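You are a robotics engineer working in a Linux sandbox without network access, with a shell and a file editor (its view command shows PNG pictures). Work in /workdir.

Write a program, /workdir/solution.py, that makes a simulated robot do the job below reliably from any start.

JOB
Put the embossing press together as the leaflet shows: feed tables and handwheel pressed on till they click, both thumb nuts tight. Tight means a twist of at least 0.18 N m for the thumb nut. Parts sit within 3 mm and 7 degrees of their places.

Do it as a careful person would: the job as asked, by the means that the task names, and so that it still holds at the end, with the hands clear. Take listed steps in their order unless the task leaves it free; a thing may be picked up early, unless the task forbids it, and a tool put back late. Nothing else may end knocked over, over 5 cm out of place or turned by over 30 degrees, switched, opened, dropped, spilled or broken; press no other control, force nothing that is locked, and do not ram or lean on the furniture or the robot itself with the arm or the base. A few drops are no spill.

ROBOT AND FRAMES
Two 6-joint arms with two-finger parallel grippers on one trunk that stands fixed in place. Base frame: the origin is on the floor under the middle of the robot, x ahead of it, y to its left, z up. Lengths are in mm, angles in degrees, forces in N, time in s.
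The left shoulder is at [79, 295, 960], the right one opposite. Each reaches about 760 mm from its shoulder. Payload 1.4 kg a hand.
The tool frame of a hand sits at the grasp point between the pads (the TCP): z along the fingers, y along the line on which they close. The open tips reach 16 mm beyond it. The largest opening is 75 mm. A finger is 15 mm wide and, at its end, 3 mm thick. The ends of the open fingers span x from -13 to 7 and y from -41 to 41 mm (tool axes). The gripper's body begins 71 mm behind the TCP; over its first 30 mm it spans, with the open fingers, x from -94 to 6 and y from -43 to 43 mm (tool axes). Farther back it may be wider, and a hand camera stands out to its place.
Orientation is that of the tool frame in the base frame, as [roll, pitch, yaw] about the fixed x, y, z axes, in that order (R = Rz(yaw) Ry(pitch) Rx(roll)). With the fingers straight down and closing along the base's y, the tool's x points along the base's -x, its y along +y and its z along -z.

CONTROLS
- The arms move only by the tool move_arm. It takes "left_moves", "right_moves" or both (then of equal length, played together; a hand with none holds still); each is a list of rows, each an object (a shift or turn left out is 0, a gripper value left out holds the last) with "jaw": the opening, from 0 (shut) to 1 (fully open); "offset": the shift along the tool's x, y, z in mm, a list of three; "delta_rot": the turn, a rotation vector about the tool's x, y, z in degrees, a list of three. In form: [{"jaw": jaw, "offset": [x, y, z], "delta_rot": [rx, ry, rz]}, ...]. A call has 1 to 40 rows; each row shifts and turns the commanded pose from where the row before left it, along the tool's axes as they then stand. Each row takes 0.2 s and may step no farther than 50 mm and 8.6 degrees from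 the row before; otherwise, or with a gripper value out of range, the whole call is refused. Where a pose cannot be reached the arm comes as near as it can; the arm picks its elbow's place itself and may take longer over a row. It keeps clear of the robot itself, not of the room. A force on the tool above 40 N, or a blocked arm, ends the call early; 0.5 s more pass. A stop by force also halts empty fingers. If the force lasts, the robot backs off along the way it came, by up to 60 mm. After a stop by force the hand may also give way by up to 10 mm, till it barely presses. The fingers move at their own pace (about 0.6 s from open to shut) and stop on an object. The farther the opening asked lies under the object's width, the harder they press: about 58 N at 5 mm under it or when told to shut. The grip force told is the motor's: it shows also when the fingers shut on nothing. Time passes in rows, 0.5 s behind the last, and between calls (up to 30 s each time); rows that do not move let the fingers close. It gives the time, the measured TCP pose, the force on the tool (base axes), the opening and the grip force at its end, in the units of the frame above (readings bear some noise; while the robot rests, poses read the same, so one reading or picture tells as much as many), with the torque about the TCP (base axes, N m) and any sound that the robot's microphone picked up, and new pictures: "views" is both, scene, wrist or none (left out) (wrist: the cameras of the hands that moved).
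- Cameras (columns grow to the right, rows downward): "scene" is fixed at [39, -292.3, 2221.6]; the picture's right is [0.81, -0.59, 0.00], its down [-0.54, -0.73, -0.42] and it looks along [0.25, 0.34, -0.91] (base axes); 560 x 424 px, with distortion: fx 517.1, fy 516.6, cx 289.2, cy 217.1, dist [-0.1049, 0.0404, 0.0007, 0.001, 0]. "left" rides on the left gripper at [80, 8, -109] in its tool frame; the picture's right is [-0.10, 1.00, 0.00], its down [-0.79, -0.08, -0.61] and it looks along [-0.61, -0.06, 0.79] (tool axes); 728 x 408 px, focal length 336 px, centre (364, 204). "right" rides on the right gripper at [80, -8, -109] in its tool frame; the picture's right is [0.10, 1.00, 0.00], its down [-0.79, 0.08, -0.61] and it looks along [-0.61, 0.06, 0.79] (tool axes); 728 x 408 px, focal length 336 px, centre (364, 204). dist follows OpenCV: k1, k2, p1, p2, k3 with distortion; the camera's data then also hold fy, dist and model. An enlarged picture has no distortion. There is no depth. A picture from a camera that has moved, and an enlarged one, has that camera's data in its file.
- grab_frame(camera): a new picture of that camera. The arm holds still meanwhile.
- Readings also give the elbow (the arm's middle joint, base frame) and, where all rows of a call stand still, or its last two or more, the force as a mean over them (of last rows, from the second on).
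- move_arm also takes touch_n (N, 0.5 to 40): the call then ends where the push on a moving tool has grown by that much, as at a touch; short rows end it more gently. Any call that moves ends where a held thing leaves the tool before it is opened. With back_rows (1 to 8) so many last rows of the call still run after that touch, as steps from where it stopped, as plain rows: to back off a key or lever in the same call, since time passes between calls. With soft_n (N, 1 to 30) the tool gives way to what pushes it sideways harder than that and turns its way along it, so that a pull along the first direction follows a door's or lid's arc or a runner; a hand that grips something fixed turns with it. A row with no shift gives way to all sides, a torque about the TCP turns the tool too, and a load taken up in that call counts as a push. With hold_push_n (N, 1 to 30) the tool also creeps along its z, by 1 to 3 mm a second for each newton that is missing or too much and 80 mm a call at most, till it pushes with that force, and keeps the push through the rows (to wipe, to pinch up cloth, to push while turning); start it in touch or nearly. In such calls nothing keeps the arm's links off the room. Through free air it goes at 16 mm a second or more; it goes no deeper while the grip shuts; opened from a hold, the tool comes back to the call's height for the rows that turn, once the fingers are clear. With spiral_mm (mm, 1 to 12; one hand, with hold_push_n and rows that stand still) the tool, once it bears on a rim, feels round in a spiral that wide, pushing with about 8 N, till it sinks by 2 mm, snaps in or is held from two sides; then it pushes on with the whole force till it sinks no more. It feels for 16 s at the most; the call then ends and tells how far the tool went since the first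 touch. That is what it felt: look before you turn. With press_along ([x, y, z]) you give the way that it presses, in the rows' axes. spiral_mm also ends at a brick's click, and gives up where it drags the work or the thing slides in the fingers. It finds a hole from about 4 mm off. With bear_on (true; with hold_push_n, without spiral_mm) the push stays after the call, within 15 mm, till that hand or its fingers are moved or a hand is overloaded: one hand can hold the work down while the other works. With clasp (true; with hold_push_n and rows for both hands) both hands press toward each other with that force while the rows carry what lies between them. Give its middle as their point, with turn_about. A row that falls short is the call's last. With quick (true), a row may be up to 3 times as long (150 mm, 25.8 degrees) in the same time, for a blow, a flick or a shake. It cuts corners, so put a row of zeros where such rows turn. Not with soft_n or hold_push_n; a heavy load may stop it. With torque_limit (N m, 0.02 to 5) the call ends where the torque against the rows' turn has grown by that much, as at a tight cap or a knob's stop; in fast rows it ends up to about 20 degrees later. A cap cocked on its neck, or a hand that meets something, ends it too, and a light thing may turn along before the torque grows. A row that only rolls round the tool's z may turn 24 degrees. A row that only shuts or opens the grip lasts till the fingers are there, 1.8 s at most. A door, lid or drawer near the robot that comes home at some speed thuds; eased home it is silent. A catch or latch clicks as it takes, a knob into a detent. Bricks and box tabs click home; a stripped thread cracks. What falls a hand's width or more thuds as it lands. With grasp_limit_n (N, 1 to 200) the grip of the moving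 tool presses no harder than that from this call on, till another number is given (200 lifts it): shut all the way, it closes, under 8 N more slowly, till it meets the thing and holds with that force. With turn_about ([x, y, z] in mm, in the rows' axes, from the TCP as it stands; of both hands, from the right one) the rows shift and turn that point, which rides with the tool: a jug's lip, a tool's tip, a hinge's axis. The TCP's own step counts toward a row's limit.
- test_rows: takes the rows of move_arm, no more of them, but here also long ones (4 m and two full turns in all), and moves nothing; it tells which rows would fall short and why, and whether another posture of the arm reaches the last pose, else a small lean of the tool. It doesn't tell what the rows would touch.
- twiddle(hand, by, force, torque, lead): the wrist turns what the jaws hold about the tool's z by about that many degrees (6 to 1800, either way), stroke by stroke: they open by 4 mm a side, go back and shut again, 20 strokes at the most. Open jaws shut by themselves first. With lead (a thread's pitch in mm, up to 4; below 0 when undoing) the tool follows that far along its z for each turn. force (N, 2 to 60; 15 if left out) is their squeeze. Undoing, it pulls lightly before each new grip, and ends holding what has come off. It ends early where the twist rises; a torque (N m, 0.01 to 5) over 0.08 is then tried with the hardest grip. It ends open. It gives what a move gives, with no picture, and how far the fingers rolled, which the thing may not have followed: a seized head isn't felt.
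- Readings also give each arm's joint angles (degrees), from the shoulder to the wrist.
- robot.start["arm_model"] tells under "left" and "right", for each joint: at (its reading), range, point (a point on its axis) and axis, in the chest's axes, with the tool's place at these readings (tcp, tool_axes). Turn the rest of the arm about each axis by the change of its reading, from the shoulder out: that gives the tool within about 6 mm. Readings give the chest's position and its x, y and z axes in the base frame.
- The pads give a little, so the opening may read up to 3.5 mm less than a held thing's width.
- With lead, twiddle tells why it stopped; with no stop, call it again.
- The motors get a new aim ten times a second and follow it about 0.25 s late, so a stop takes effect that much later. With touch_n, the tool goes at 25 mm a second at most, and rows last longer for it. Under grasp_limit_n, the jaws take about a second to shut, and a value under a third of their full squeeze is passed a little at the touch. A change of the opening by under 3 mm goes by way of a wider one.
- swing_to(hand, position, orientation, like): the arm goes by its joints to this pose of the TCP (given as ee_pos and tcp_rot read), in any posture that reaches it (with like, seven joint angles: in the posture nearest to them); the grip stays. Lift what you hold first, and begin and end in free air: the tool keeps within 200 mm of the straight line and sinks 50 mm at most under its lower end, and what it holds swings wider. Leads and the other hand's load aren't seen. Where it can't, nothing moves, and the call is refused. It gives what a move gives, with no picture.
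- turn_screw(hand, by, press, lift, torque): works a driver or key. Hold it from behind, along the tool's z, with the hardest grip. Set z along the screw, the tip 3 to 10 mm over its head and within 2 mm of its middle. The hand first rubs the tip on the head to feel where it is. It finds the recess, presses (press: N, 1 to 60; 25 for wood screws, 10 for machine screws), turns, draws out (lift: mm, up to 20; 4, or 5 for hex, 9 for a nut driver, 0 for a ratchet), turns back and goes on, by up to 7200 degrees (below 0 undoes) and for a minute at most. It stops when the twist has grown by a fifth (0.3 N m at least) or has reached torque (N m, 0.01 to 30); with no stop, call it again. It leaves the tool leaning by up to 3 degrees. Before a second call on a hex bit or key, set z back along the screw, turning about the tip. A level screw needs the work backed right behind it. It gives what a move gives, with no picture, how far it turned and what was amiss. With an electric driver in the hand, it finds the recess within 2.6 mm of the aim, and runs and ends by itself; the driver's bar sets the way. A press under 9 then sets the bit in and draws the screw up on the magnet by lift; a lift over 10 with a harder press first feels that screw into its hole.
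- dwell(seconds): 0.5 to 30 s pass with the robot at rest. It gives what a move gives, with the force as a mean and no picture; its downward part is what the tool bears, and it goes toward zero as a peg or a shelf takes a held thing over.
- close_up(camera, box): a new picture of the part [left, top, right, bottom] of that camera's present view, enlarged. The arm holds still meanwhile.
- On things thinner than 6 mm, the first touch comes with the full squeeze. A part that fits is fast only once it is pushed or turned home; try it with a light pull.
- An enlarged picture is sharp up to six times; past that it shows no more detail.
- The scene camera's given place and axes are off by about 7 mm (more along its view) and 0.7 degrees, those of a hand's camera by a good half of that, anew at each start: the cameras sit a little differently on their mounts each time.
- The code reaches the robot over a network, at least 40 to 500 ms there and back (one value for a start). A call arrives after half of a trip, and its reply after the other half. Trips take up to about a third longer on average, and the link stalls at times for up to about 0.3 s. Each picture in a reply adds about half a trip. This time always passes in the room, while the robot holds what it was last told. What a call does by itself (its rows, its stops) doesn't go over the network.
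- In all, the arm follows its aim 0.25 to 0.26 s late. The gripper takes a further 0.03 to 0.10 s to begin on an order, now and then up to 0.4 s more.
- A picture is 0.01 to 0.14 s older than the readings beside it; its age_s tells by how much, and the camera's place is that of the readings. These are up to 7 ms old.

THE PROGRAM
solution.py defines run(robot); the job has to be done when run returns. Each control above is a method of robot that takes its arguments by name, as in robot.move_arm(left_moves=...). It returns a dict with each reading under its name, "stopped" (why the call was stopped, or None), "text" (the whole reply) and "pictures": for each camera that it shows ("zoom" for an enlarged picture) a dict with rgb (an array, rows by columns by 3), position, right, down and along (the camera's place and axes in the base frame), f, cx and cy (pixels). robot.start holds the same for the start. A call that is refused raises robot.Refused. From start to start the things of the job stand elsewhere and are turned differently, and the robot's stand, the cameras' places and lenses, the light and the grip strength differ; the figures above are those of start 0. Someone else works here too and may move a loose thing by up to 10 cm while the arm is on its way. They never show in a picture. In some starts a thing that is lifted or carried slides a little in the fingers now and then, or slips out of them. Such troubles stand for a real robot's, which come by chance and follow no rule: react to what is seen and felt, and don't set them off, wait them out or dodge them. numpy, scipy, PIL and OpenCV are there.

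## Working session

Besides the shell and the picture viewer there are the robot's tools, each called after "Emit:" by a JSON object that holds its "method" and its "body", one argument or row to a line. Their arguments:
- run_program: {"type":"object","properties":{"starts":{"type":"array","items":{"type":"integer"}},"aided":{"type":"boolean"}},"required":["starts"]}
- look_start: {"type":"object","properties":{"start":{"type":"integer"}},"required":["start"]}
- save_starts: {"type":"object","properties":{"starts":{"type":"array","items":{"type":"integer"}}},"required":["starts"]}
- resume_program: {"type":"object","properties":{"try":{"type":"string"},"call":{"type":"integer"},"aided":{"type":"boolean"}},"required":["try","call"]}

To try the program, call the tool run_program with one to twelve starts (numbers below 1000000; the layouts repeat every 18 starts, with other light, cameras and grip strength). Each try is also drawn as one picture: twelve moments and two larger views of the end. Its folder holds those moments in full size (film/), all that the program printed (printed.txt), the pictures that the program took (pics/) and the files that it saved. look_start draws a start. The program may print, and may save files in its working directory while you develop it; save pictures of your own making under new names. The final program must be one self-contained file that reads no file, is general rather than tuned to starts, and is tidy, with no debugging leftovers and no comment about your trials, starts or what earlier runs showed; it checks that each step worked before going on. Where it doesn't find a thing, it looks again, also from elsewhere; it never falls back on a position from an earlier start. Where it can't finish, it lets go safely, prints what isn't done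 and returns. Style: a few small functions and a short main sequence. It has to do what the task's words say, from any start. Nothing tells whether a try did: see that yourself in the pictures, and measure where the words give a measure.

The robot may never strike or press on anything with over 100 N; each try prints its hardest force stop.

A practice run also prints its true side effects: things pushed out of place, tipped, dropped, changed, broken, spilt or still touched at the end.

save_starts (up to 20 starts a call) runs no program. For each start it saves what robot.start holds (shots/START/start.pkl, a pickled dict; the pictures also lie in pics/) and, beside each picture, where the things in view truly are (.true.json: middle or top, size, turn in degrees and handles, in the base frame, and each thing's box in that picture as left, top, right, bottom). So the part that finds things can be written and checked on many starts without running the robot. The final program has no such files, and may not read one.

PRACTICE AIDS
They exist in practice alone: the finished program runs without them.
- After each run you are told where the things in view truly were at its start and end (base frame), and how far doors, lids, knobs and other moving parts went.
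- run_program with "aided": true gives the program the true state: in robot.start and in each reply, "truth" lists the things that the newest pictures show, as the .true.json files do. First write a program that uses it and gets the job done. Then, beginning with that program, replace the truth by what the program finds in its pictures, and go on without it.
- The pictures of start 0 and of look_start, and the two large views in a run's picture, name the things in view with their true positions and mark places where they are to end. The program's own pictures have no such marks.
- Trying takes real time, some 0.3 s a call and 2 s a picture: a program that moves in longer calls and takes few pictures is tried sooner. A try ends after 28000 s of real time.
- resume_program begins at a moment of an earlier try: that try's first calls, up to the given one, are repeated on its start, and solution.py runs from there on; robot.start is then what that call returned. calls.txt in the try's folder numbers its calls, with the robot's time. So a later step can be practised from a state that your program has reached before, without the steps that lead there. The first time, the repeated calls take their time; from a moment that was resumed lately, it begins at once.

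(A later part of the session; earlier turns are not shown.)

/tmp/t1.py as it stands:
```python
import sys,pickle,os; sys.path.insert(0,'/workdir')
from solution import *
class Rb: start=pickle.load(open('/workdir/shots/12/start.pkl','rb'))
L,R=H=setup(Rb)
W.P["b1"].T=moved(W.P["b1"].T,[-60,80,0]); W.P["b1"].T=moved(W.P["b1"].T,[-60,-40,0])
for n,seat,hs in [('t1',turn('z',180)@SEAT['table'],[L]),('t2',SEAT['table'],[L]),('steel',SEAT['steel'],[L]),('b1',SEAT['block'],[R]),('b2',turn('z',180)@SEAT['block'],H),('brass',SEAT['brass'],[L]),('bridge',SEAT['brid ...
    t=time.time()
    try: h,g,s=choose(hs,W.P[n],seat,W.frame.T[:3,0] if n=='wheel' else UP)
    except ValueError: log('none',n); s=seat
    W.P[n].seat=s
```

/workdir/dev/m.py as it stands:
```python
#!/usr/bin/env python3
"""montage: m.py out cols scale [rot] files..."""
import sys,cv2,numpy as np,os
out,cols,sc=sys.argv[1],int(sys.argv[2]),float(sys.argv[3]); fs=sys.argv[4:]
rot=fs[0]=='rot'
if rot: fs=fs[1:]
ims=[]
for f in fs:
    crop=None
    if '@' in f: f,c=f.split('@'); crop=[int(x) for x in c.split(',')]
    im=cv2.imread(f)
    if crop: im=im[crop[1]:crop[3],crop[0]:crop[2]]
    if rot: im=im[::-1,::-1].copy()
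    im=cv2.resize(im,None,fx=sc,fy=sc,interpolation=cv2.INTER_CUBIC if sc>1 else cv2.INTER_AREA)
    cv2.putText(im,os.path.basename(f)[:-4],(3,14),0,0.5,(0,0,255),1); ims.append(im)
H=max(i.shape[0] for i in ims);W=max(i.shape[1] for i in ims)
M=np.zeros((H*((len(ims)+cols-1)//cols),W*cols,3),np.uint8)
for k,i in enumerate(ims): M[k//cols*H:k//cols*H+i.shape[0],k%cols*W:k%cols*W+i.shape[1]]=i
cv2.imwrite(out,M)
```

```bash
cd /workdir && for d in runs/01[5-9]_start* runs/022_start*; do [ -f $d/log.txt ] || continue; echo "$(basename $d) pop=$(grep -c pop $d/log.txt) | $(grep 'PICK steel.*SEAT' $d/log.txt | tail -1 | cut -c13-60) | $(grep -B12 'SEATED steel' $d/log.txt | grep 'gauge steel' | tail -1 | sed 's/.*in seat axes//') | $(grep -A12 'PICK steel.*SEAT' $d/log.txt | grep 'held width' | tail -1 | cut -c13-80)"; done; sed -n '228,240p' runs/022_start201/calls.txt | cut -c1-400
```

```text
015_start0 pop=0 |  |  | 
015_start1 pop=0 |  |  | 
015_start2 pop=0 |  |  | 
015_start3 pop=0 |  |  | 
015_start4 pop=0 |  |  | 
015_start5 pop=0 |  |  | 
015_start6 pop=0 |  |  | 
015_start7 pop=0 |  |  | 
015_start8 pop=0 |  |  | 
015_start9 pop=0 |  |  | 
016_start0 pop=1 | PICK steel left cost 2.7 w28 tilt-10 skew0 from  |  [-2.  -0.1 23.2 -0.2 -0.   0.4] relerr[-0.4 -1.2 -0.7] w 27.4 |    held width 27.4 grip [-1.2  0.  -0.8  0.   0.   0. ] q [ -4.4  33
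016_start12 pop=0 | PICK steel left cost 2.8 w28 tilt-10 skew0 from  |  [-1.  -0.3 24.1  0.   0.1 -0. ] relerr[-1.4 -0.8 -0.9] w 27.3 |    held width 27.3 grip [ 0.8  0.  -0.3  0.   0.   0. ] q [-22.8  23
016_start16 pop=1 | PICK steel left cost 2.9 w28 tilt-10 skew0 from  |  [-1.3  0.1 21.9 -0.6  0.1  0.1] relerr[-1.6 -0.8 -1. ] w 27.3 |    held width 27.4 grip [-1.5  0.  -0.1  0.   0.   0. ] q [-9.2 59.9
016_start2 pop=0 | PICK steel left cost 5.6 w28 tilt-20 skew0 from  |  [-0.6  0.4 26.9 -0.2 -0.1  0.1] relerr[-2.8 -0.2 -1. ] w 27.1 |    held width 27.1 grip [-1.4  0.  -0.6  0.   0.   0. ] q [-17.5  61
016_start5 pop=0 | PICK steel left cost 3.7 w28 tilt0 skew0 from [4 |  [-0.3 -0.4 22.5  0.3  0.1 -0. ] relerr[ 0.3  1.9 -0.2] w 27.4 |    held width 27.4 grip [-0.3  0.  -2.   0.   0.   0. ] q [ -5.7  29
016_start7 pop=1 | PICK steel left cost 2.8 w28 tilt-10 skew0 from  |  [-1.8 -0.1 22.4 -0.1  0.4  0.1] relerr[-2.3 -0.9 -0.7] w 27.4 |    held width 27.4 grip [-0.8  0.  -2.3  0.   0.   0. ] q [ -4.4  33
018_start0 pop=0 | PICK steel left cost 2.7 w28 tilt-10 skew0 from  |  [-1.1 -0.2 23.3 -0.3  0.2 -0.2] relerr[-1.4 -1.2 -0.6] w 27.6 |    held width 27.6 grip [-0.8  0.  -0.6  0.   0.   0. ] q [ -4.4  33
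018_start1 pop=0 | PICK steel left cost 2.9 w28 tilt-10 skew0 from  |  [ 1.1  0.2 24.4 -0.2 -0.4  0.1] relerr[ 0.3  0.2 -0.3] w 27.5 |    held width 27.5 grip [ 0.2  0.  -1.   0.   0.   0. ] q [ -8.8  26
018_start4 pop=0 | PICK steel left cost 2.7 w28 tilt-10 skew0 from  |  [-1.  -0.2 22.9 -0.3  0.2  0.1] relerr[-1.3 -1.7 -1. ] w 27.2 |    held width 27.2 grip [-1.   0.  -1.8  0.   0.   0. ] q [-27.6  36
018_start5 pop=0 | PICK steel left cost 3.7 w28 tilt0 skew0 from [4 |  [ 0.3  0.1 23.3 -0.1 -0.   0.1] relerr[ 0.2  1.2 -0.4] w 27.4 |    held width 27.5 grip [-0.7  0.  -1.2  0.   0.   0. ] q [ -6.   27
018_start6 pop=0 | PICK steel left cost 2.7 w28 tilt-10 skew0 from  |  [-1.6 -0.2 22.8 -0.2  0.3  0. ] relerr[-1.8 -0.  -1.2] w 27.6 |    held width 27.6 grip [ 0.2  0.  -1.7  0.   0.   0. ] q [-11.9  28
018_start8 pop=0 | PICK steel left cost 2.8 w28 tilt-10 skew0 from  |  [-0.8  0.4 25.5  0.1  0.2  0. ] relerr[-1.1 -0.7  0. ] w 27.1 |    held width 27.3 grip [-0.6  0.  -2.   0.   0.   0. ] q [-13.6  28
019_start200 pop=0 | PICK steel left cost 8.2 w28 tilt-20 skew0 from  |  [-0.8  0.3 26.7 -0.3 -0.5 -0. ] relerr[-2.8 -2.5 -0.1] w 27.4 |    held width 27.4 grip [ 0.3  0.  -0.6  0.   0.   0. ] q [-15.3  61
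019_start201 pop=1 | PICK steel left cost 5.9 w28 tilt-20 skew0 from  |  [-1.7  0.4 22.4 -0.1  0.5 -0. ] relerr[-2.  -1.  -1.7] w 27.5 |    held width 27.5 grip [-1.6  0.  -0.9  0.   0.   0. ] q [-17.4  54
019_start205 pop=0 | PICK steel left cost 3.9 w28 tilt-10 skew0 from  |  [-0.3  0.3 24.4 -0.1  0.1 -0.1] relerr[-2.2 -1.9 -1.6] w 27.6 |    held width 27.6 grip [-0.1  0.  -1.2  0.   0.   0. ] q [ -4.4  34
019_start207 pop=1 | PICK steel left cost 3.8 w28 tilt-10 skew0 from  |  [-1.4 -0.2 20.9 -0.1  0.3 -0. ] relerr[-1.4 -0.5 -2.2] w 27.2 |    held width 27.2 grip [ 1.   0.  -1.1  0.   0.   0. ] q [-28.4  52
019_start208 pop=0 | PICK steel left cost 3.9 w28 tilt-10 skew0 from  |  [-1.2 -0.3 21.2  0.1 -0.1  0.1] relerr[-1.3 -0.1 -1.7] w 27.4 |    held width 27.4 grip [ 0.6  0.  -0.4  0.   0.   0. ] q [ -3.4  36
019_start209 pop=1 | PICK steel left cost 3.7 w28 tilt-10 skew0 from  |  [-1.5  0.1 22.  -0.5 -0.  -0.1] relerr[-1.3 -1.6 -0.7] w 27.4 |    held width 27.4 grip [-0.8  0.  -0.7  0.   0.   0. ] q [-12.3  36
019_start210 pop=1 | PICK steel left cost 3.8 w28 tilt-10 skew0 from  |  [-1.3 -0.3 23.9 -0.3 -0.2  0.1] relerr[-0.8 -0.7 -2.2] w 27.2 |    held width 27.2 grip [-0.4  0.  -0.9  0.   0.   0. ] q [-22.9  22
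019_start211 pop=1 | PICK steel left cost 3.8 w28 tilt-10 skew0 from  |  [-1.  -0.1 23.8 -0.1  0.1  0.3] relerr[-1.4 -2.1 -1. ] w 27.2 |    held width 27.2 grip [-1.1  0.  -1.5  0.   0.   0. ] q [-17.3  41
019_start212 pop=0 |  |  | 
019_start213 pop=1 | PICK steel left cost 3.7 w28 tilt-10 skew0 from  |  [-1.5  0.1 20.7 -0.4  0.5 -0.2] relerr[-2.5 -0.4 -1.5] w 27.6 |    held width 27.6 grip [ 0.3  0.  -0.6  0.   0.   0. ] q [-29.6  47
019_start214 pop=1 | PICK steel left cost 4.9 w28 tilt-10 skew0 from  |  [-1.3  0.  23.7 -0.   0.3  0.2] relerr[-1.   1.3 -1.1] w 27.6 |    held width 27.6 grip [-0.7  0.  -4.2  0.   0.   0. ] q [-9.3 64.6
019_start215 pop=0 | PICK steel left cost 3.6 w28 tilt-10 skew0 from  |  [-1.2 -0.3 24.1 -0.2  0.1  0. ] relerr[-0.9 -1.1 -1.8] w 27.4 |    held width 27.4 grip [-0.6  0.  -2.   0.   0.   0. ] q [-27.2  35
022_start200 pop=0 | PICK steel left cost 10.4 w28 tilt-30 skew0 from |  [-0.1  0.1 26.6  0.1 -0.6 -0.3] relerr[-1.9 -1.9 -1. ] w 27.4 |    held width 27.4 grip [-1.3  0.  -2.6  0.   0.   0. ] q [-14.2  61
022_start201 pop=1 | PICK steel left cost 9.4 w28 tilt-30 skew0 from  |  [-1.5  0.  22.6 -0.3 -0.3 -0.3] relerr[-2.  -1.3 -1.5] w 27.2 |    held width 27.2 grip [-0.8  0.  -0.7  0.   0.   0. ] q [-14.4  47
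022_start205 pop=0 | PICK steel left cost 3.9 w28 tilt-10 skew0 from  |  [ 1.6 -0.3 23.8  0.2  0.1 -0.1] relerr[ 0.3 -0.9 -1. ] w 27.2 |    held width 27.2 grip [ 0.3  0.  -0.7  0.   0.   0. ] q [ -0.1  36
022_start207 pop=1 | PICK steel left cost 10.5 w28 tilt-30 skew0 from |  [-0.9  0.1 22.   0.  -0.2 -0.3] relerr[-2.4 -0.7 -2.1] w 27.3 |    held width 27.3 grip [ 0.2  0.  -1.8  0.   0.   0. ] q [-21.4  45
022_start208 pop=0 | PICK steel left cost 3.9 w28 tilt-10 skew0 from  |  [ 1.3 -0.4 21.9  0.1 -0.2 -0.1] relerr[-1.5  0.5 -2. ] w 27.4 |    held width 27.4 grip [-1.4  0.  -1.   0.   0.   0. ] q [  0.3  35
022_start212 pop=0 | PICK steel left cost 4.0 w28 tilt-10 skew0 from  |  [-1.2 -0.2 23.   0.2 -0.3  0.3] relerr[-0.5 -0.5 -1.8] w 27.9 |    held width 27.9 grip [-0.3  0.  -0.9  0.   0.   0. ] q [-30.2  30
022_start213 pop=1 | PICK steel left cost 3.7 w28 tilt-10 skew0 from  |  [-1.  -0.  21.1  0.3  0.5 -0.2] relerr[-2.5  0.3 -1.1] w 27.3 |    held width 27.3 grip [ 1.3  0.  -1.9  0.   0.   0. ] q [-28.9  50
022_start216 pop=1 | PICK steel left cost 3.9 w28 tilt-10 skew0 from  |  [-1.3 -0.2 21.3 -0.2 -0.1  0.2] relerr[-0.8 -0.6 -1.5] w 27.1 |    held width 27.1 grip [-0.2  0.  -1.4  0.   0.   0. ] q [ -3.8  36
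022_start217 pop=0 | PICK steel left cost 4.0 w28 tilt-10 skew0 from  |  [ 0.5 -0.3 23.1  0.2  0.2  0. ] relerr[-1.   0.4 -1.5] w 27.5 |    held width 27.5 grip [-0.3  0.  -0.8  0.   0.   0. ] q [ -9.   28
022_start220 pop=1 | PICK steel left cost 4.2 w28 tilt-10 skew0 from  |  [-0.9  0.3 22.5 -0.3  0.   0.1] relerr[-0.7 -2.7 -1.3] w 27.6 |    held width 27.6 grip [ 0.6  0.  -1.9  0.   0.   0. ] q [-27.3  37
022_start222 pop=1 | PICK steel left cost 3.8 w28 tilt-10 skew0 from  |  [-0.3  0.1 21.3 -0.4  0.2  0.1] relerr[-0.7 -1.1 -1.6] w 27.3 |    held width 27.3 grip [-0.8  0.  -0.1  0.   0.   0. ] q [-11.9  31
022_start224 pop=0 | PICK steel left cost 3.7 w28 tilt-10 skew0 from  |  [-0.2  0.4 23.5 -0.1 -0.1 -0. ] relerr[-1.6 -0.8 -1.4] w 27.5 |    held width 27.5 grip [ 0.5  0.  -0.4  0.   0.   0. ] q [-13.9  29
228 365.0 s move_arm
229 365.1 s close_up
230 367.9 s move_arm
231 369.9 s move_arm
232 370.0 s close_up
233 371.6 s move_arm
234 372.9 s move_arm
235 375.0 s move_arm
236 375.1 s close_up
237 377.3 s move_arm
238 382.4 s move_arm
239 383.2 s swing_to
240 386.2 s move_arm
```

```bash
cd /workdir && grep -n -B8 -A12 'refused' runs/022_start205/log.txt | cut -c1-230; echo; sed -n '/#14[0-9] /,/#19[0-9] /p' runs/022_start222/log.txt | cut -c1-230 | tail -60
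```

```text
98-   146 #92 plan_slide 0 [553.8 158.9 766.5 -93.9   2.9] 4.14 frame left cost 2.1 w11.9 tilt-20 skew0 from [553.8 158.9 766.5 -93.9   2.9] to [364.8  19.2 766.5 121.4   0. ] STAGE 1.5s
99-   146 #92 plan_slide 4 [553.8 158.9 766.5 -93.9   2.9] 1.35 frame left cost 1.0 w11.9 tilt-20 skew0 from [553.8 158.9 766.5 -93.9   2.9] to [365.6  -8.7 766.5 -73.6   0. ] STAGE 0.5s
100-   146 #92 PICK frame left cost 2.1 w11.9 tilt-20 skew0 from [553.8 158.9 766.5 -93.9   2.9] to [364.8  19.2 766.5 121.4   0. ] STAGE
101-   157 #97     land left [-0.9  1.7  1.1  0.1 -0.1 -0. ]
102-   157 #98 locate frame 18 0.71 1313 moved [ 0.1 -1.6  1.3  0.1 -0.2 -0.1] true[562.0, 147.0, 812.0] y-95.0 t3 err[-7.9 10.2  2.7] o048_l_frame 0.7s
103-   162 #100     land left [ 1.   0.1  0.2  0.1 -0.1 -0.1]
104-   164 #101    held width 11.8 grip [-1.1  0.   0.   0.   0.   0. ] q [-12.4  52.1  62.2  45.4  -2.   -5.1]
105-   172 #102    !! left hand out of reach, approached as far as the arm can: row 38 (row 38: joint 4 at its end (1 is at the shoulder); short by 7.0 mm and 3.0 degrees)
106:   172 #103    !! refused move_arm row 1 steps farther than a row can; nothing moved
107-   172 #103 TROUBLE row 1 steps farther than a row can; nothing moved | _answer < call < call < follow < glide < slide_frame < position_frame < watched
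108-   172 #103 Error Traceback (most recent call last):
109-  File "solution.py", line 1932, in watched
110-    try: return action()
111-                ~~~~~~^^
112-  File "solution.py", line 1815, in <lambda>
113-    persist(scene, lambda: position_frame(scene), 9)
114-                           ~~~~~~~~~~~~~~^^^^^^^
115-  File "solution.py", line 1400, in position_frame
116-    slide_frame(scene, move, path)
117-    ~~~~~~~~~~~^^^^^^^^^^^^^^^^^^^
118-  File "solution.py", line 1387, in slide_frame
--
136-                      ~~~~~~~~~~~~~~~~~~~^^^^^^^^^^^^^^^^^^^^^^^^^^^^^^^^^^^^^^^^^^^
137-  File "solution.py", line 1873, in call
138-    try: return self.take(getattr(self.r, name)(**k))
139-                          ~~~~~~~~~~~~~~~~~~~~~^^^^^
142-           ~~~~~~~~~~~~^^
145-Refused: row 1 steps farther than a row can; nothing moved
146-
147-   174 #105    !! left hand out of reach, approached as far as the arm can: row 2 (row 2: joint 4 at its end (1 is at the shoulder); short by 18.0 mm and 1.0 degrees)
148-   174 #105       carry miss [  8.6   2.4 -14.2  -0.3  -0.9   0.7] lag [0. 0. 0. 0. 0. 0.] w 12.3
149-   178 #108    !! left hand out of reach, approached as far as the arm can: row 1 (row 1: joint 4 at its end (1 is at the shoulder); short by 17.0 mm and 1.0 degrees)
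150-   185 #113 locate frame 25 0.7 1565 moved [ 7.1  0.8 -8.5 -1.4 -3.1  0.1] true[400.0, 24.0, 814.0] y129.0 t0 err[-4.3  3.3  4.9] o049_l_frame 0.5s
151-   185 #113    have brass [503.1 299.9 780.   91.9   0.7]
152-   185 #113    have table [ 333.7  252.6  781.1 -127.2    0.4]
153-   185 #113    have steel [438.1 298.9 780.2 -89.3   2. ]
154-   185 #113    have nut [440.5 185.1 775.9  13.4   1.5]
155-   185 #113    have bridge [516.1 -86.4 777.8  91.7   0.6]
156-   185 #113    have table [ 312.5  122.3  779.5 -144.3    7.7]

   224 #140 locate frame 18 0.59 982 moved [ 3.8  2.4  2.4 -0.1 -1.  -0. ] true[382.0, 16.0, 814.0] y-59.0 t0 err[7.6 4.1 4.5] o053_l_frame 0.4s
   229 #144     land left [ 1.2 -0.4  1.9 -0.1 -0.3  0.2]
   229 #145 locate frame 18 0.64 878 moved [-3.5 -2.  -0.8  0.1  0.3 -0.1] true[382.0, 16.0, 814.0] y-59.0 t0 err[4.2 2.1 3.8] o054_l_frame 0.3s
   229 #145   gauge table grip moved [ 0.5  0.2 -0.4 -0.6  0.9  0.2] in seat axes [-0.9  3.4 16.7  0.9 -0.6 -0.4] relerr[ 0.2 -1.1 -2.7] w 57.3
   233 #147     land left [0.2 0.  1.5 0.1 0.1 0. ]
   233 #148 locate frame 5 0.64 876 moved [-0.4 -0.1 -0.   0.  -0.1 -0.1] true[382.0, 16.0, 814.0] y-59.0 t0 err[3.8 2.  3.7] o055_l_frame 0.2s
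   233 #148   gauge table grip moved [ 0.1  0.  -0.1 -0.1  0.1 -0.2] in seat axes [ 0.1  0.2  5.7  0.  -0.2  0.2] relerr[-0.4 -1.1 -1.7] w 57.3
   234 #149     height 0.51
   234 #149     height 0.51
   244 #155     land left [ 0.3  1.6 -1.3  0.3 -0.1  0. ]
   246 #156    !! heard: snap
   247 #157 SEATED table
   247 #157 plan_slide 0 [385.9  18.  769.8 -58.    0.9] -1.23 None 0.3s
   247 #157 plan_slide 4 [385.9  18.  769.8 -58.    0.9] -1.23 None 0.3s
   247 #157 PICK steel left cost 3.8 w28 tilt-10 skew0 from [402.7 245.2 779.5 -88.8   1.4] to [385.4  17.9 800.  -58.    0.9] SEAT
   257 #162     land left [-0.4  0.1  0.7 -0.1 -0.1  0.1]
   257 #163 locate steel 18 0.43 316 moved [-0.5 -3.6 -2.  -1.6  0.4 -0.5] true[401.0, 232.0, 780.0] y180.0 t90 err[ 1.2  1.6 -2.5] o056_l_steel 0.3s
   257 #163 TROUBLE the steel is not where it was | look_before_picking < pick < install < watched
   266 #169 locate frame 25 0.62 1675 moved [ 0.6  1.6 -2.7  0.3  0.8 -0. ] true[382.0, 16.0, 814.0] y-59.0 t0 err[4.5 3.6 1.1] o057_l_frame 0.5s
   271 #172 look left o058_wide [ -9.7 -13.7 112.   72.4   0.9  -8.5]
   271 #173 recognise steel [409.1 253.4 780. ] -> 0.61 356 [403.4 246.7 778.2 -88.8   1.9] true[401.0, 232.0, 780.0] y180.0 t90 err[ 2.4  6.8 -1.8] o059_r_steel 0.8s
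   271 #173    plausible 1.09
   271 #173    have block [260.7   3.  768.2   8.9   0.7]
   271 #173    have bridge [ 477.2 -141.2  776.6   91.1    0.1]
   271 #173    have nut [ 330.8 -188.8  775.4    4.2    4.4]
   271 #173    have nut [ 401.5 -301.3  769.    10.3    0.4]
   271 #173    have block [327.2 103.1 774.2 133.1   1.1]
   271 #173    have brass [467.7 244.4 779.5  90.5   2.8]
   271 #173    have wheel [ 396.  -193.2  788.4  -89.1    0.5]
   271 #173    have steel [402.4 246.8 779.5 -88.8   1.9]
   271 #173    frame [386.5  19.7 767.1 -58.    0.5] rests [array([469.9, 249.6]), array([467.5, 206. ]), array([402.7, 245.2]), array([ 477.2, -141.2]), array([467.7, 244.4]), array([ 396. , -193.2])] missing []
   271 #173 PICK steel left cost 3.8 w28 tilt-10 skew0 from [402.4 246.8 779.5 -88.8   1.9] to [386.5  19.4 797.3 -58.    0.5] SEAT
   280 #177     land left [-0.7  0.9  2.   0.  -0.  -0.1]
   280 #178 locate steel 18 0.44 315 moved [ 0.  -4.4 -1.5 -1.2  0.2 -0.5] true[401.0, 232.0, 780.0] y180.0 t90 err[ 1.5  2.5 -2. ] o060_l_steel 0.3s
   280 #178 TROUBLE the steel is not where it was | look_before_picking < pick < install < watched
   290 #184 locate frame 25 0.63 1644 moved [ 0.  -0.3  0.  -0.   0.1  0.1] true[382.0, 16.0, 814.0] y-59.0 t0 err[4.5 3.4 1.3] o061_l_frame 0.4s
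   295 #187 look left o062_wide [ -9.9 -13.8 112.1  72.5   0.9  -8.7]
   295 #188 recognise steel [409.1 253.3 780. ] -> 0.6 354 [403.3 247.  778.  -89.    2.1] true[401.0, 232.0, 780.0] y180.0 t90 err[ 2.3  7.  -2. ] o063_r_steel 0.7s
   295 #188    plausible 1.09
   295 #188    have block [260.7   3.  768.2   8.9   0.7]
   295 #188    have bridge [ 477.2 -141.2  776.6   91.1    0.1]
   295 #188    have nut [ 330.8 -188.8  775.4    4.2    4.4]
   295 #188    have nut [ 401.5 -301.3  769.    10.3    0.4]
   295 #188    have block [327.2 103.1 774.2 133.1   1.1]
   295 #188    have brass [467.7 244.4 779.5  90.5   2.8]
   295 #188    have wheel [ 396.  -193.2  788.4  -89.1    0.5]
   295 #188    have steel [402.3 247.1 779.4 -89.    2.1]
   295 #188    frame [386.5  19.4 767.1 -57.9   0.5] rests [array([469.9, 249.6]), array([467.5, 206. ]), array([402.7, 245.2]), array([ 477.2, -141.2]), array([467.7, 244.4]), array([ 396. , -193.2])] missing []
   295 #188 PICK steel left cost 3.8 w28 tilt-10 skew0 from [402.3 247.1 779.4 -89.    2.1] to [386.6  19.2 797.3 -57.9   0.5] SEAT
   304 #192     land left [-0.3  0.2  1.9 -0.1 -0.2 -0.1]
```

```bash
cd /workdir && python3 dev/m.py /tmp/a.png 2 1 runs/022_start222/o056_l_steel.jpg runs/022_start222/o059_r_steel.jpg; echo "--- scores of look_before_picking"; for k in steel brass table block nut bridge wheel frame; do echo $k $(grep -h "locate $k 18" runs/022_start*/log.txt runs/019_start*/log.txt | awk '{print $6}' | sort -n | head -24); done; grep -n -B14 -A6 'held thing left' runs/022_start205/log.txt | cut -c1-200 | head -60
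```

```text
--- scores of look_before_picking
steel 0.42 0.43 0.43 0.43 0.44 0.44 0.44 0.44 0.46 0.49 0.51 0.51 0.52 0.52 0.53 0.54 0.55 0.55 0.56 0.57 0.57 0.59 0.59 0.59
brass 0.66 0.67 0.67 0.69 0.7 0.7 0.7 0.7 0.71 0.71 0.71 0.71 0.72 0.72 0.72 0.72 0.74 0.75 0.75 0.75 0.8 0.8 0.81
table 0.2 0.25 0.27 0.31 0.47 0.58 0.59 0.61 0.63 0.64 0.66 0.7 0.7 0.71 0.73 0.73 0.73 0.75 0.76 0.76 0.77 0.77 0.77 0.77
block 0.23 0.32 0.39 0.48 0.5 0.6 0.61 0.61 0.63 0.64 0.64 0.64 0.65 0.65 0.65 0.66 0.66 0.66 0.67 0.67 0.67 0.67 0.67 0.67
nut 0.22 0.29 0.37 0.51 0.64 0.65 0.68 0.69 0.69 0.69 0.69 0.7 0.7 0.7 0.7 0.7 0.71 0.71 0.72 0.72 0.73 0.73 0.73 0.73
bridge 0.37 0.77 0.77 0.81 0.81 0.82 0.82 0.84 0.84 0.85 0.86 0.86 0.86 0.87 0.87 0.87 0.87 0.87 0.88 0.88 0.88 0.89 0.89 0.89
wheel 0.58 0.59 0.6 0.61 0.62 0.63 0.64 0.64 0.66 0.67 0.68
frame 0.47 0.5 0.5 0.51 0.51 0.51 0.52 0.53 0.53 0.53 0.54 0.54 0.55 0.55 0.55 0.56 0.57 0.57 0.57 0.57 0.57 0.57 0.57 0.57
697-  1179 #624       f 29 None tq [0.06, -0.03, -0.01] z 874.27 roll -108.31 lag [ 1.5  1.2 -0.6 -0.6  0.2  0.4] w 43.6
698-  1179 #625 locate frame 8 0.6 1193 moved [ 0.9 -1.2 -0.1 -0.1 -0.1  0. ] true[382.0, -10.0, 814.0] y104.0 t0 err[-7.2  6.5  2.5] o166_l_frame 0.3s
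699-  1179 #625   sight nut 0.82 174 in seat axes [ 0.4 -0.2  1.1 -0.8  1.1 19.1] relerr[ 1.1 -0.5 -1. ] o167_s_nut
700-  1179 #625     height 1.11
701-  1181 #626       f 2 None tq [0.02, -0.01, -0.04] z 874.78 roll -108.51 lag [ 2.1  1.4 -0.8 -0.3  0.   0.1] w 43.6
702-  1183 #627       f 0 0 tq [-0.04, 0.03, 0.0] z 876.09 roll -108.62 lag [ 0.7  1.  -2.1 -0.3  0.2  0. ] w 26.7
703-  1190 #628       f 29 None tq [-0.07, 0.01, 0.14] z 874.88 roll 110.81 lag [-1.9  4.4 -3.7  0.1  1.3 -0.9] w 26.8
704-  1192 #629       f 0 44 tq [-0.01, -0.02, 0.01] z 874.98 roll 110.81 lag [-2.5  4.1 -3.8  0.2  1.6 -1. ] w 44.0
705-  1199 #630       f 29 None tq [0.02, -0.03, -0.02] z 874.97 roll -107.99 lag [ 3.6  1.4 -1.  -0.   0.   0.5] w 44.0
706-  1199 #631 locate frame 8 0.59 1207 moved [-1.4  1.2 -0.  -0.   0.1  0.2] true[382.0, -11.0, 814.0] y104.0 t0 err[-8.6  8.7  2.5] o168_l_frame 0.4s
707-  1199 #631   sight nut 0.81 174 in seat axes [ 0.3 -0.2  0.6 -0.8  1.2 18.6] relerr[ 0.1 -0.4 -1.5] o169_s_nut
708-  1199 #631     height 0.62
709-  1200 #632       f 2 None tq [-0.05, -0.04, -0.04] z 874.77 roll -108.56 lag [ 3.1  4.3 -1.1  0.4  0.2  0.2] w 44.0
710-  1203 #633       f 0 0 tq [-0.02, -0.05, 0.02] z 874.58 roll -108.72 lag [ 2.7  3.  -0.9  0.1  0.1  0. ] w 27.1
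711:  1208 #634    !! stopped stopped in row 24 (right hand): the held thing left the tool; the commanded pose is now the measured one
712:  1208 #634 TROUBLE the right arm: stopped in row 24 (right hand): the held thing left the tool; the commanded pose is now the measured one | check < follow < glide < drive_nut < g < install < wat
713-  1216 #641 locate frame 25 0.66 1230 moved [ 3.1 -2.   0.5 -0.3 -0.2 -0.2] true[382.0, -10.0, 814.0] y104.0 t0 err[-5.5  5.7  2.9] o170_l_frame 0.8s
714-  1216 #641    have nut [399.9 -46.3 864.1 154.2   1.5]
715-  1216 #641    have wheel [ 437.7 -138.5  789.2  -88.7    1.2]
716-  1216 #641    frame [376.5  -4.3 768.7 105.4   0.4] rests [array([503.1, 299.9]), array([438.1, 298.9]), array([516.1, -86.4]), array([ 437.7, -138.5])] missing []
717-  1216 #642 locate frame 18 0.65 1230 moved [-1.  -1.2 -1.1 -0.2  0.2 -0. ] true[382.0, -10.0, 814.0] y104.0 t0 err[-6.6  4.5  1.8] o171_l_frame 0.9s
718-  1216 #642   sight nut 0.78 130 in seat axes [ 0.2 -0.6  0.2  0.2 -0.4 20. ] relerr[ 1.3 -1.1 -1.8] o172_s_nut
```

View /tmp/a.png

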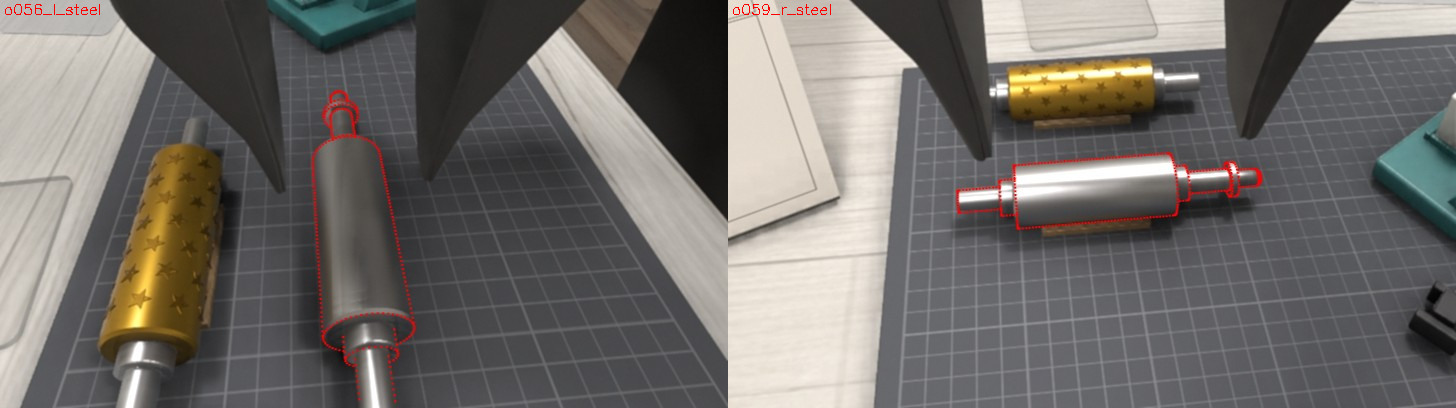

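```bash
cd /workdir && grep -E 'plan_slide|PICK|SEATED|have block|  frame \[|TROUBLE' runs/022_start208/log.txt | cut -c1-200 | head -30; cat dev/t4.py; ls runs/022_start208/o0[89]*jpg | tail -22
```

```text
   170 #117    have block [306.6 155.6 769.2  59.4   2. ]
   170 #117    have block [306.8  64.1 769.3 163.    2.4]
   170 #117    frame [523.6  89.  765.5  45.3   0.8] rests [array([520.1, 289.7]), array([517.7, 246.1]), array([ 596.1, -266. ]), array([ 637.3, -251.5])] missing []
   170 #117 plan_slide 0 [523.6  89.  765.5  45.3   0.8] 4.61 frame left cost 2.5 w11.9 tilt-20 skew0 from [523.6  89.  765.5  45.3   0.8] to [387.6  -3.9 766.6 132.9   0. ] STAGE 1.2s
   170 #117 plan_slide 4 [523.6  89.  765.5  45.3   0.8] 1.45 frame left cost 1.4 w11.9 tilt-20 skew0 from [523.6  89.  765.5  45.3   0.8] to [374.1  10.6 766.6 -47.1   0. ] STAGE 0.4s
   170 #117 PICK frame left cost 2.5 w11.9 tilt-20 skew0 from [523.6  89.  765.5  45.3   0.8] to [387.6  -3.9 766.6 132.9   0. ] STAGE
   208 #135 plan_slide 0 [385.1   8.2 767.1 133.4   1.1] -0.44 None 0.3s
   208 #135 plan_slide 4 [385.1   8.2 767.1 133.4   1.1] -0.44 None 0.3s
   208 #135 PICK table left cost 0.6 w58 tilt0 skew0 from [363.5 344.7 781.8 -58.8   1.4] to [412.4  33.4 794.5 -46.6   1.1] SEAT
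   245 #160 SEATED table
   245 #160 PICK table left cost 0.7 w58 tilt10 skew0 from [332.  222.1 779.2 -99.3   8.2] to [357.3 -21.7 796.1 133.4   1.6] SEAT
   284 #186 SEATED table
   284 #186 plan_slide 0 [387.4   0.2 769.8 133.2   1. ] -0.47 None 0.3s
   284 #186 plan_slide 4 [387.4   0.2 769.8 133.2   1. ] -0.47 None 0.3s
   284 #186 PICK steel left cost 3.9 w28 tilt-10 skew0 from [450.1 289.2 780.6 -91.5   2.2] to [387.9  -0.1 799.9 133.2   1. ] SEAT
   340 #220 SEATED steel
   340 #220 PICK block left cost 3.4 w21 tilt0 skew0 from [ 306.6  155.6  769.2 -120.6    2. ] to [353.5  40.  814.3 -46.4   0.7] SEAT
   394 #258 SEATED block
   394 #258 TROUBLE no block can be reached | choose < install < watched
   424 #268    have block [319.7  59.5 769.1 160.8   1. ]
   424 #268    frame [383.1   6.6 767.4 133.2   1.3] rests [array([520.1, 289.7]), array([517.7, 246.1]), array([ 596.1, -266. ]), array([ 637.3, -251.5]), array([450.1, 289.2]), array([525.4, -99.6])
   424 #268 TROUBLE no block can be reached | choose < install < watched
   453 #277    have block [320.9  58.1 769.1 161.2   0.8]
   453 #277    frame [384.4   7.6 767.6 133.6   1.3] rests [array([520.1, 289.7]), array([517.7, 246.1]), array([ 596.1, -266. ]), array([ 637.3, -251.5]), array([450.1, 289.2]), array([525.4, -99.6])
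   453 #277 TROUBLE no block can be reached | choose < install < watched
   492 #290    have block [310.9  61.7 769.2 161.    1.9]
   492 #290    frame [384.    7.5 767.4 133.6   1.4] rests [array([520.1, 289.7]), array([517.7, 246.1]), array([ 596.1, -266. ]), array([ 637.3, -251.5]), array([450.1, 289.2]), array([525.4, -99.6])
   492 #290 TROUBLE no block can be reached | choose < install < watched
   519 #299    have block [307.8  57.5 769.2 160.8   2.2]
   519 #299    frame [383.2   6.5 767.5 133.3   1.3] rests [array([520.1, 289.7]), array([517.7, 246.1]), array([ 596.1, -266. ]), array([ 637.3, -251.5]), array([450.1, 289.2]), array([525.4, -99.6])
"""offline: whole plan on true layouts"""
from t2 import layout
from t1 import *
def settle(m): m.part.laid+=1; m.part.T=moved(lying(m.part.shape,turn('z',np.degrees(np.arctan2(m.goal[1,0],m.goal[0,0]))),766),[*m.goal[:2,3],0]) if abs(m.goal[2,2])>.9 else m.goal
def det(sc,m):
    o=[]
    for T in (m.start@m.grasp.take,m.goal@m.grasp.T):
        o.append(f'lean{np.degrees(np.arccos(-T[2,2])):.0f} m{m.hand.margin(T):.0f} room{clearance(gripper_shape(m.grasp.width,m.grasp.opening,whole=True),T,sc.obstacles(m.part),9):.0f}')
    return f'(t{m.grasp.tilt} g{m.grasp.cost:.0f} '+'/'.join(o)+')'
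def sim(s,rng):
    H,B,F,P=layout(s,rng); r,_=load(s); sc=Scene(r); sc.board.T=B; sc.frame.T=F; sc.loose=P; t=time.time()
    sc.rests=[(SHAPES['rest'],B@shift(75,-195))]+[(p.shape,p.T) for p in P if p.kind in CRADLED]
    out=[f'{s:2d} {F[:2,3].round()}']
    for step in STEPS:
        kind=step.kind
        for i in range(6) if kind in('table','steel') else ():
            c,m,path=plan_slide(sc); cl=plan_clearing(sc,c)
            if cl.hand: out.append(f'CLEAR {cl.part.kind}{cl.goal[:2,3].round()}'); settle(cl)
            elif m: h=path[0][2,3]-sc.frame.T[2,3]; sc.frame.T=m.goal; out.append(f'CARRY h{h:.0f} {m.hand.side[0]}{m.grasp.tilt} c{m.cost:.0f} {m.goal[:2,3].round()} y{np.degrees(np.arctan2(m.goal[1,0],m.goal[0,0])):.0f} d{c:.0f} ({time.time()-t:.0f}s)')
            else: break
        for i in range(7):
            free=free_seats(sc,step)
            if not free: break
            try: m=choose(sc,kind,free)
            except Trouble as e: out.append('FAIL '+kind); sc.seat([p for p in sc.loose if p.kind==kind][0],free[0]); continue
            el=min(m.hand.solve(T)[2] for T in (m.start@m.grasp.take,m.goal@m.grasp.T))
            out.append(f'{"BR" if kind=="bridge" else kind[:2]}{">" if m.seat is None else " "}{m.hand.side[0]}{m.cost:.0f}'+(f'e{el:.0f}' if el<45 else '')+(det(sc,m) if m.cost>99 else ''))
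            if m.seat is None: settle(m)
            else: sc.seat(m.part,m.seat)
    print('|'.join(out),round(time.time()-t),flush=True)
for s in map(int,sys.argv[1:]): sim(s,np.random.default_rng(s))
runs/022_start208/o080_l_frame.jpg
runs/022_start208/o081_l_frame.jpg
runs/022_start208/o082_l_frame.jpg
runs/022_start208/o083_s_steel.jpg
runs/022_start208/o084_l_block.jpg
runs/022_start208/o085_r_block.jpg
runs/022_start208/o086_l_frame.jpg
runs/022_start208/o087_l_frame.jpg
runs/022_start208/o088_l_frame.jpg
runs/022_start208/o089_l_frame.jpg
runs/022_start208/o090_s_block.jpg
runs/022_start208/o091_l_frame.jpg
runs/022_start208/o092_s_block.jpg
runs/022_start208/o093_l_frame.jpg
runs/022_start208/o094_s_block.jpg
runs/022_start208/o095_l_frame.jpg
runs/022_start208/o096_wide.jpg
runs/022_start208/o097_r_block.jpg
runs/022_start208/o098_l_frame.jpg
runs/022_start208/o099_wide.jpg
```

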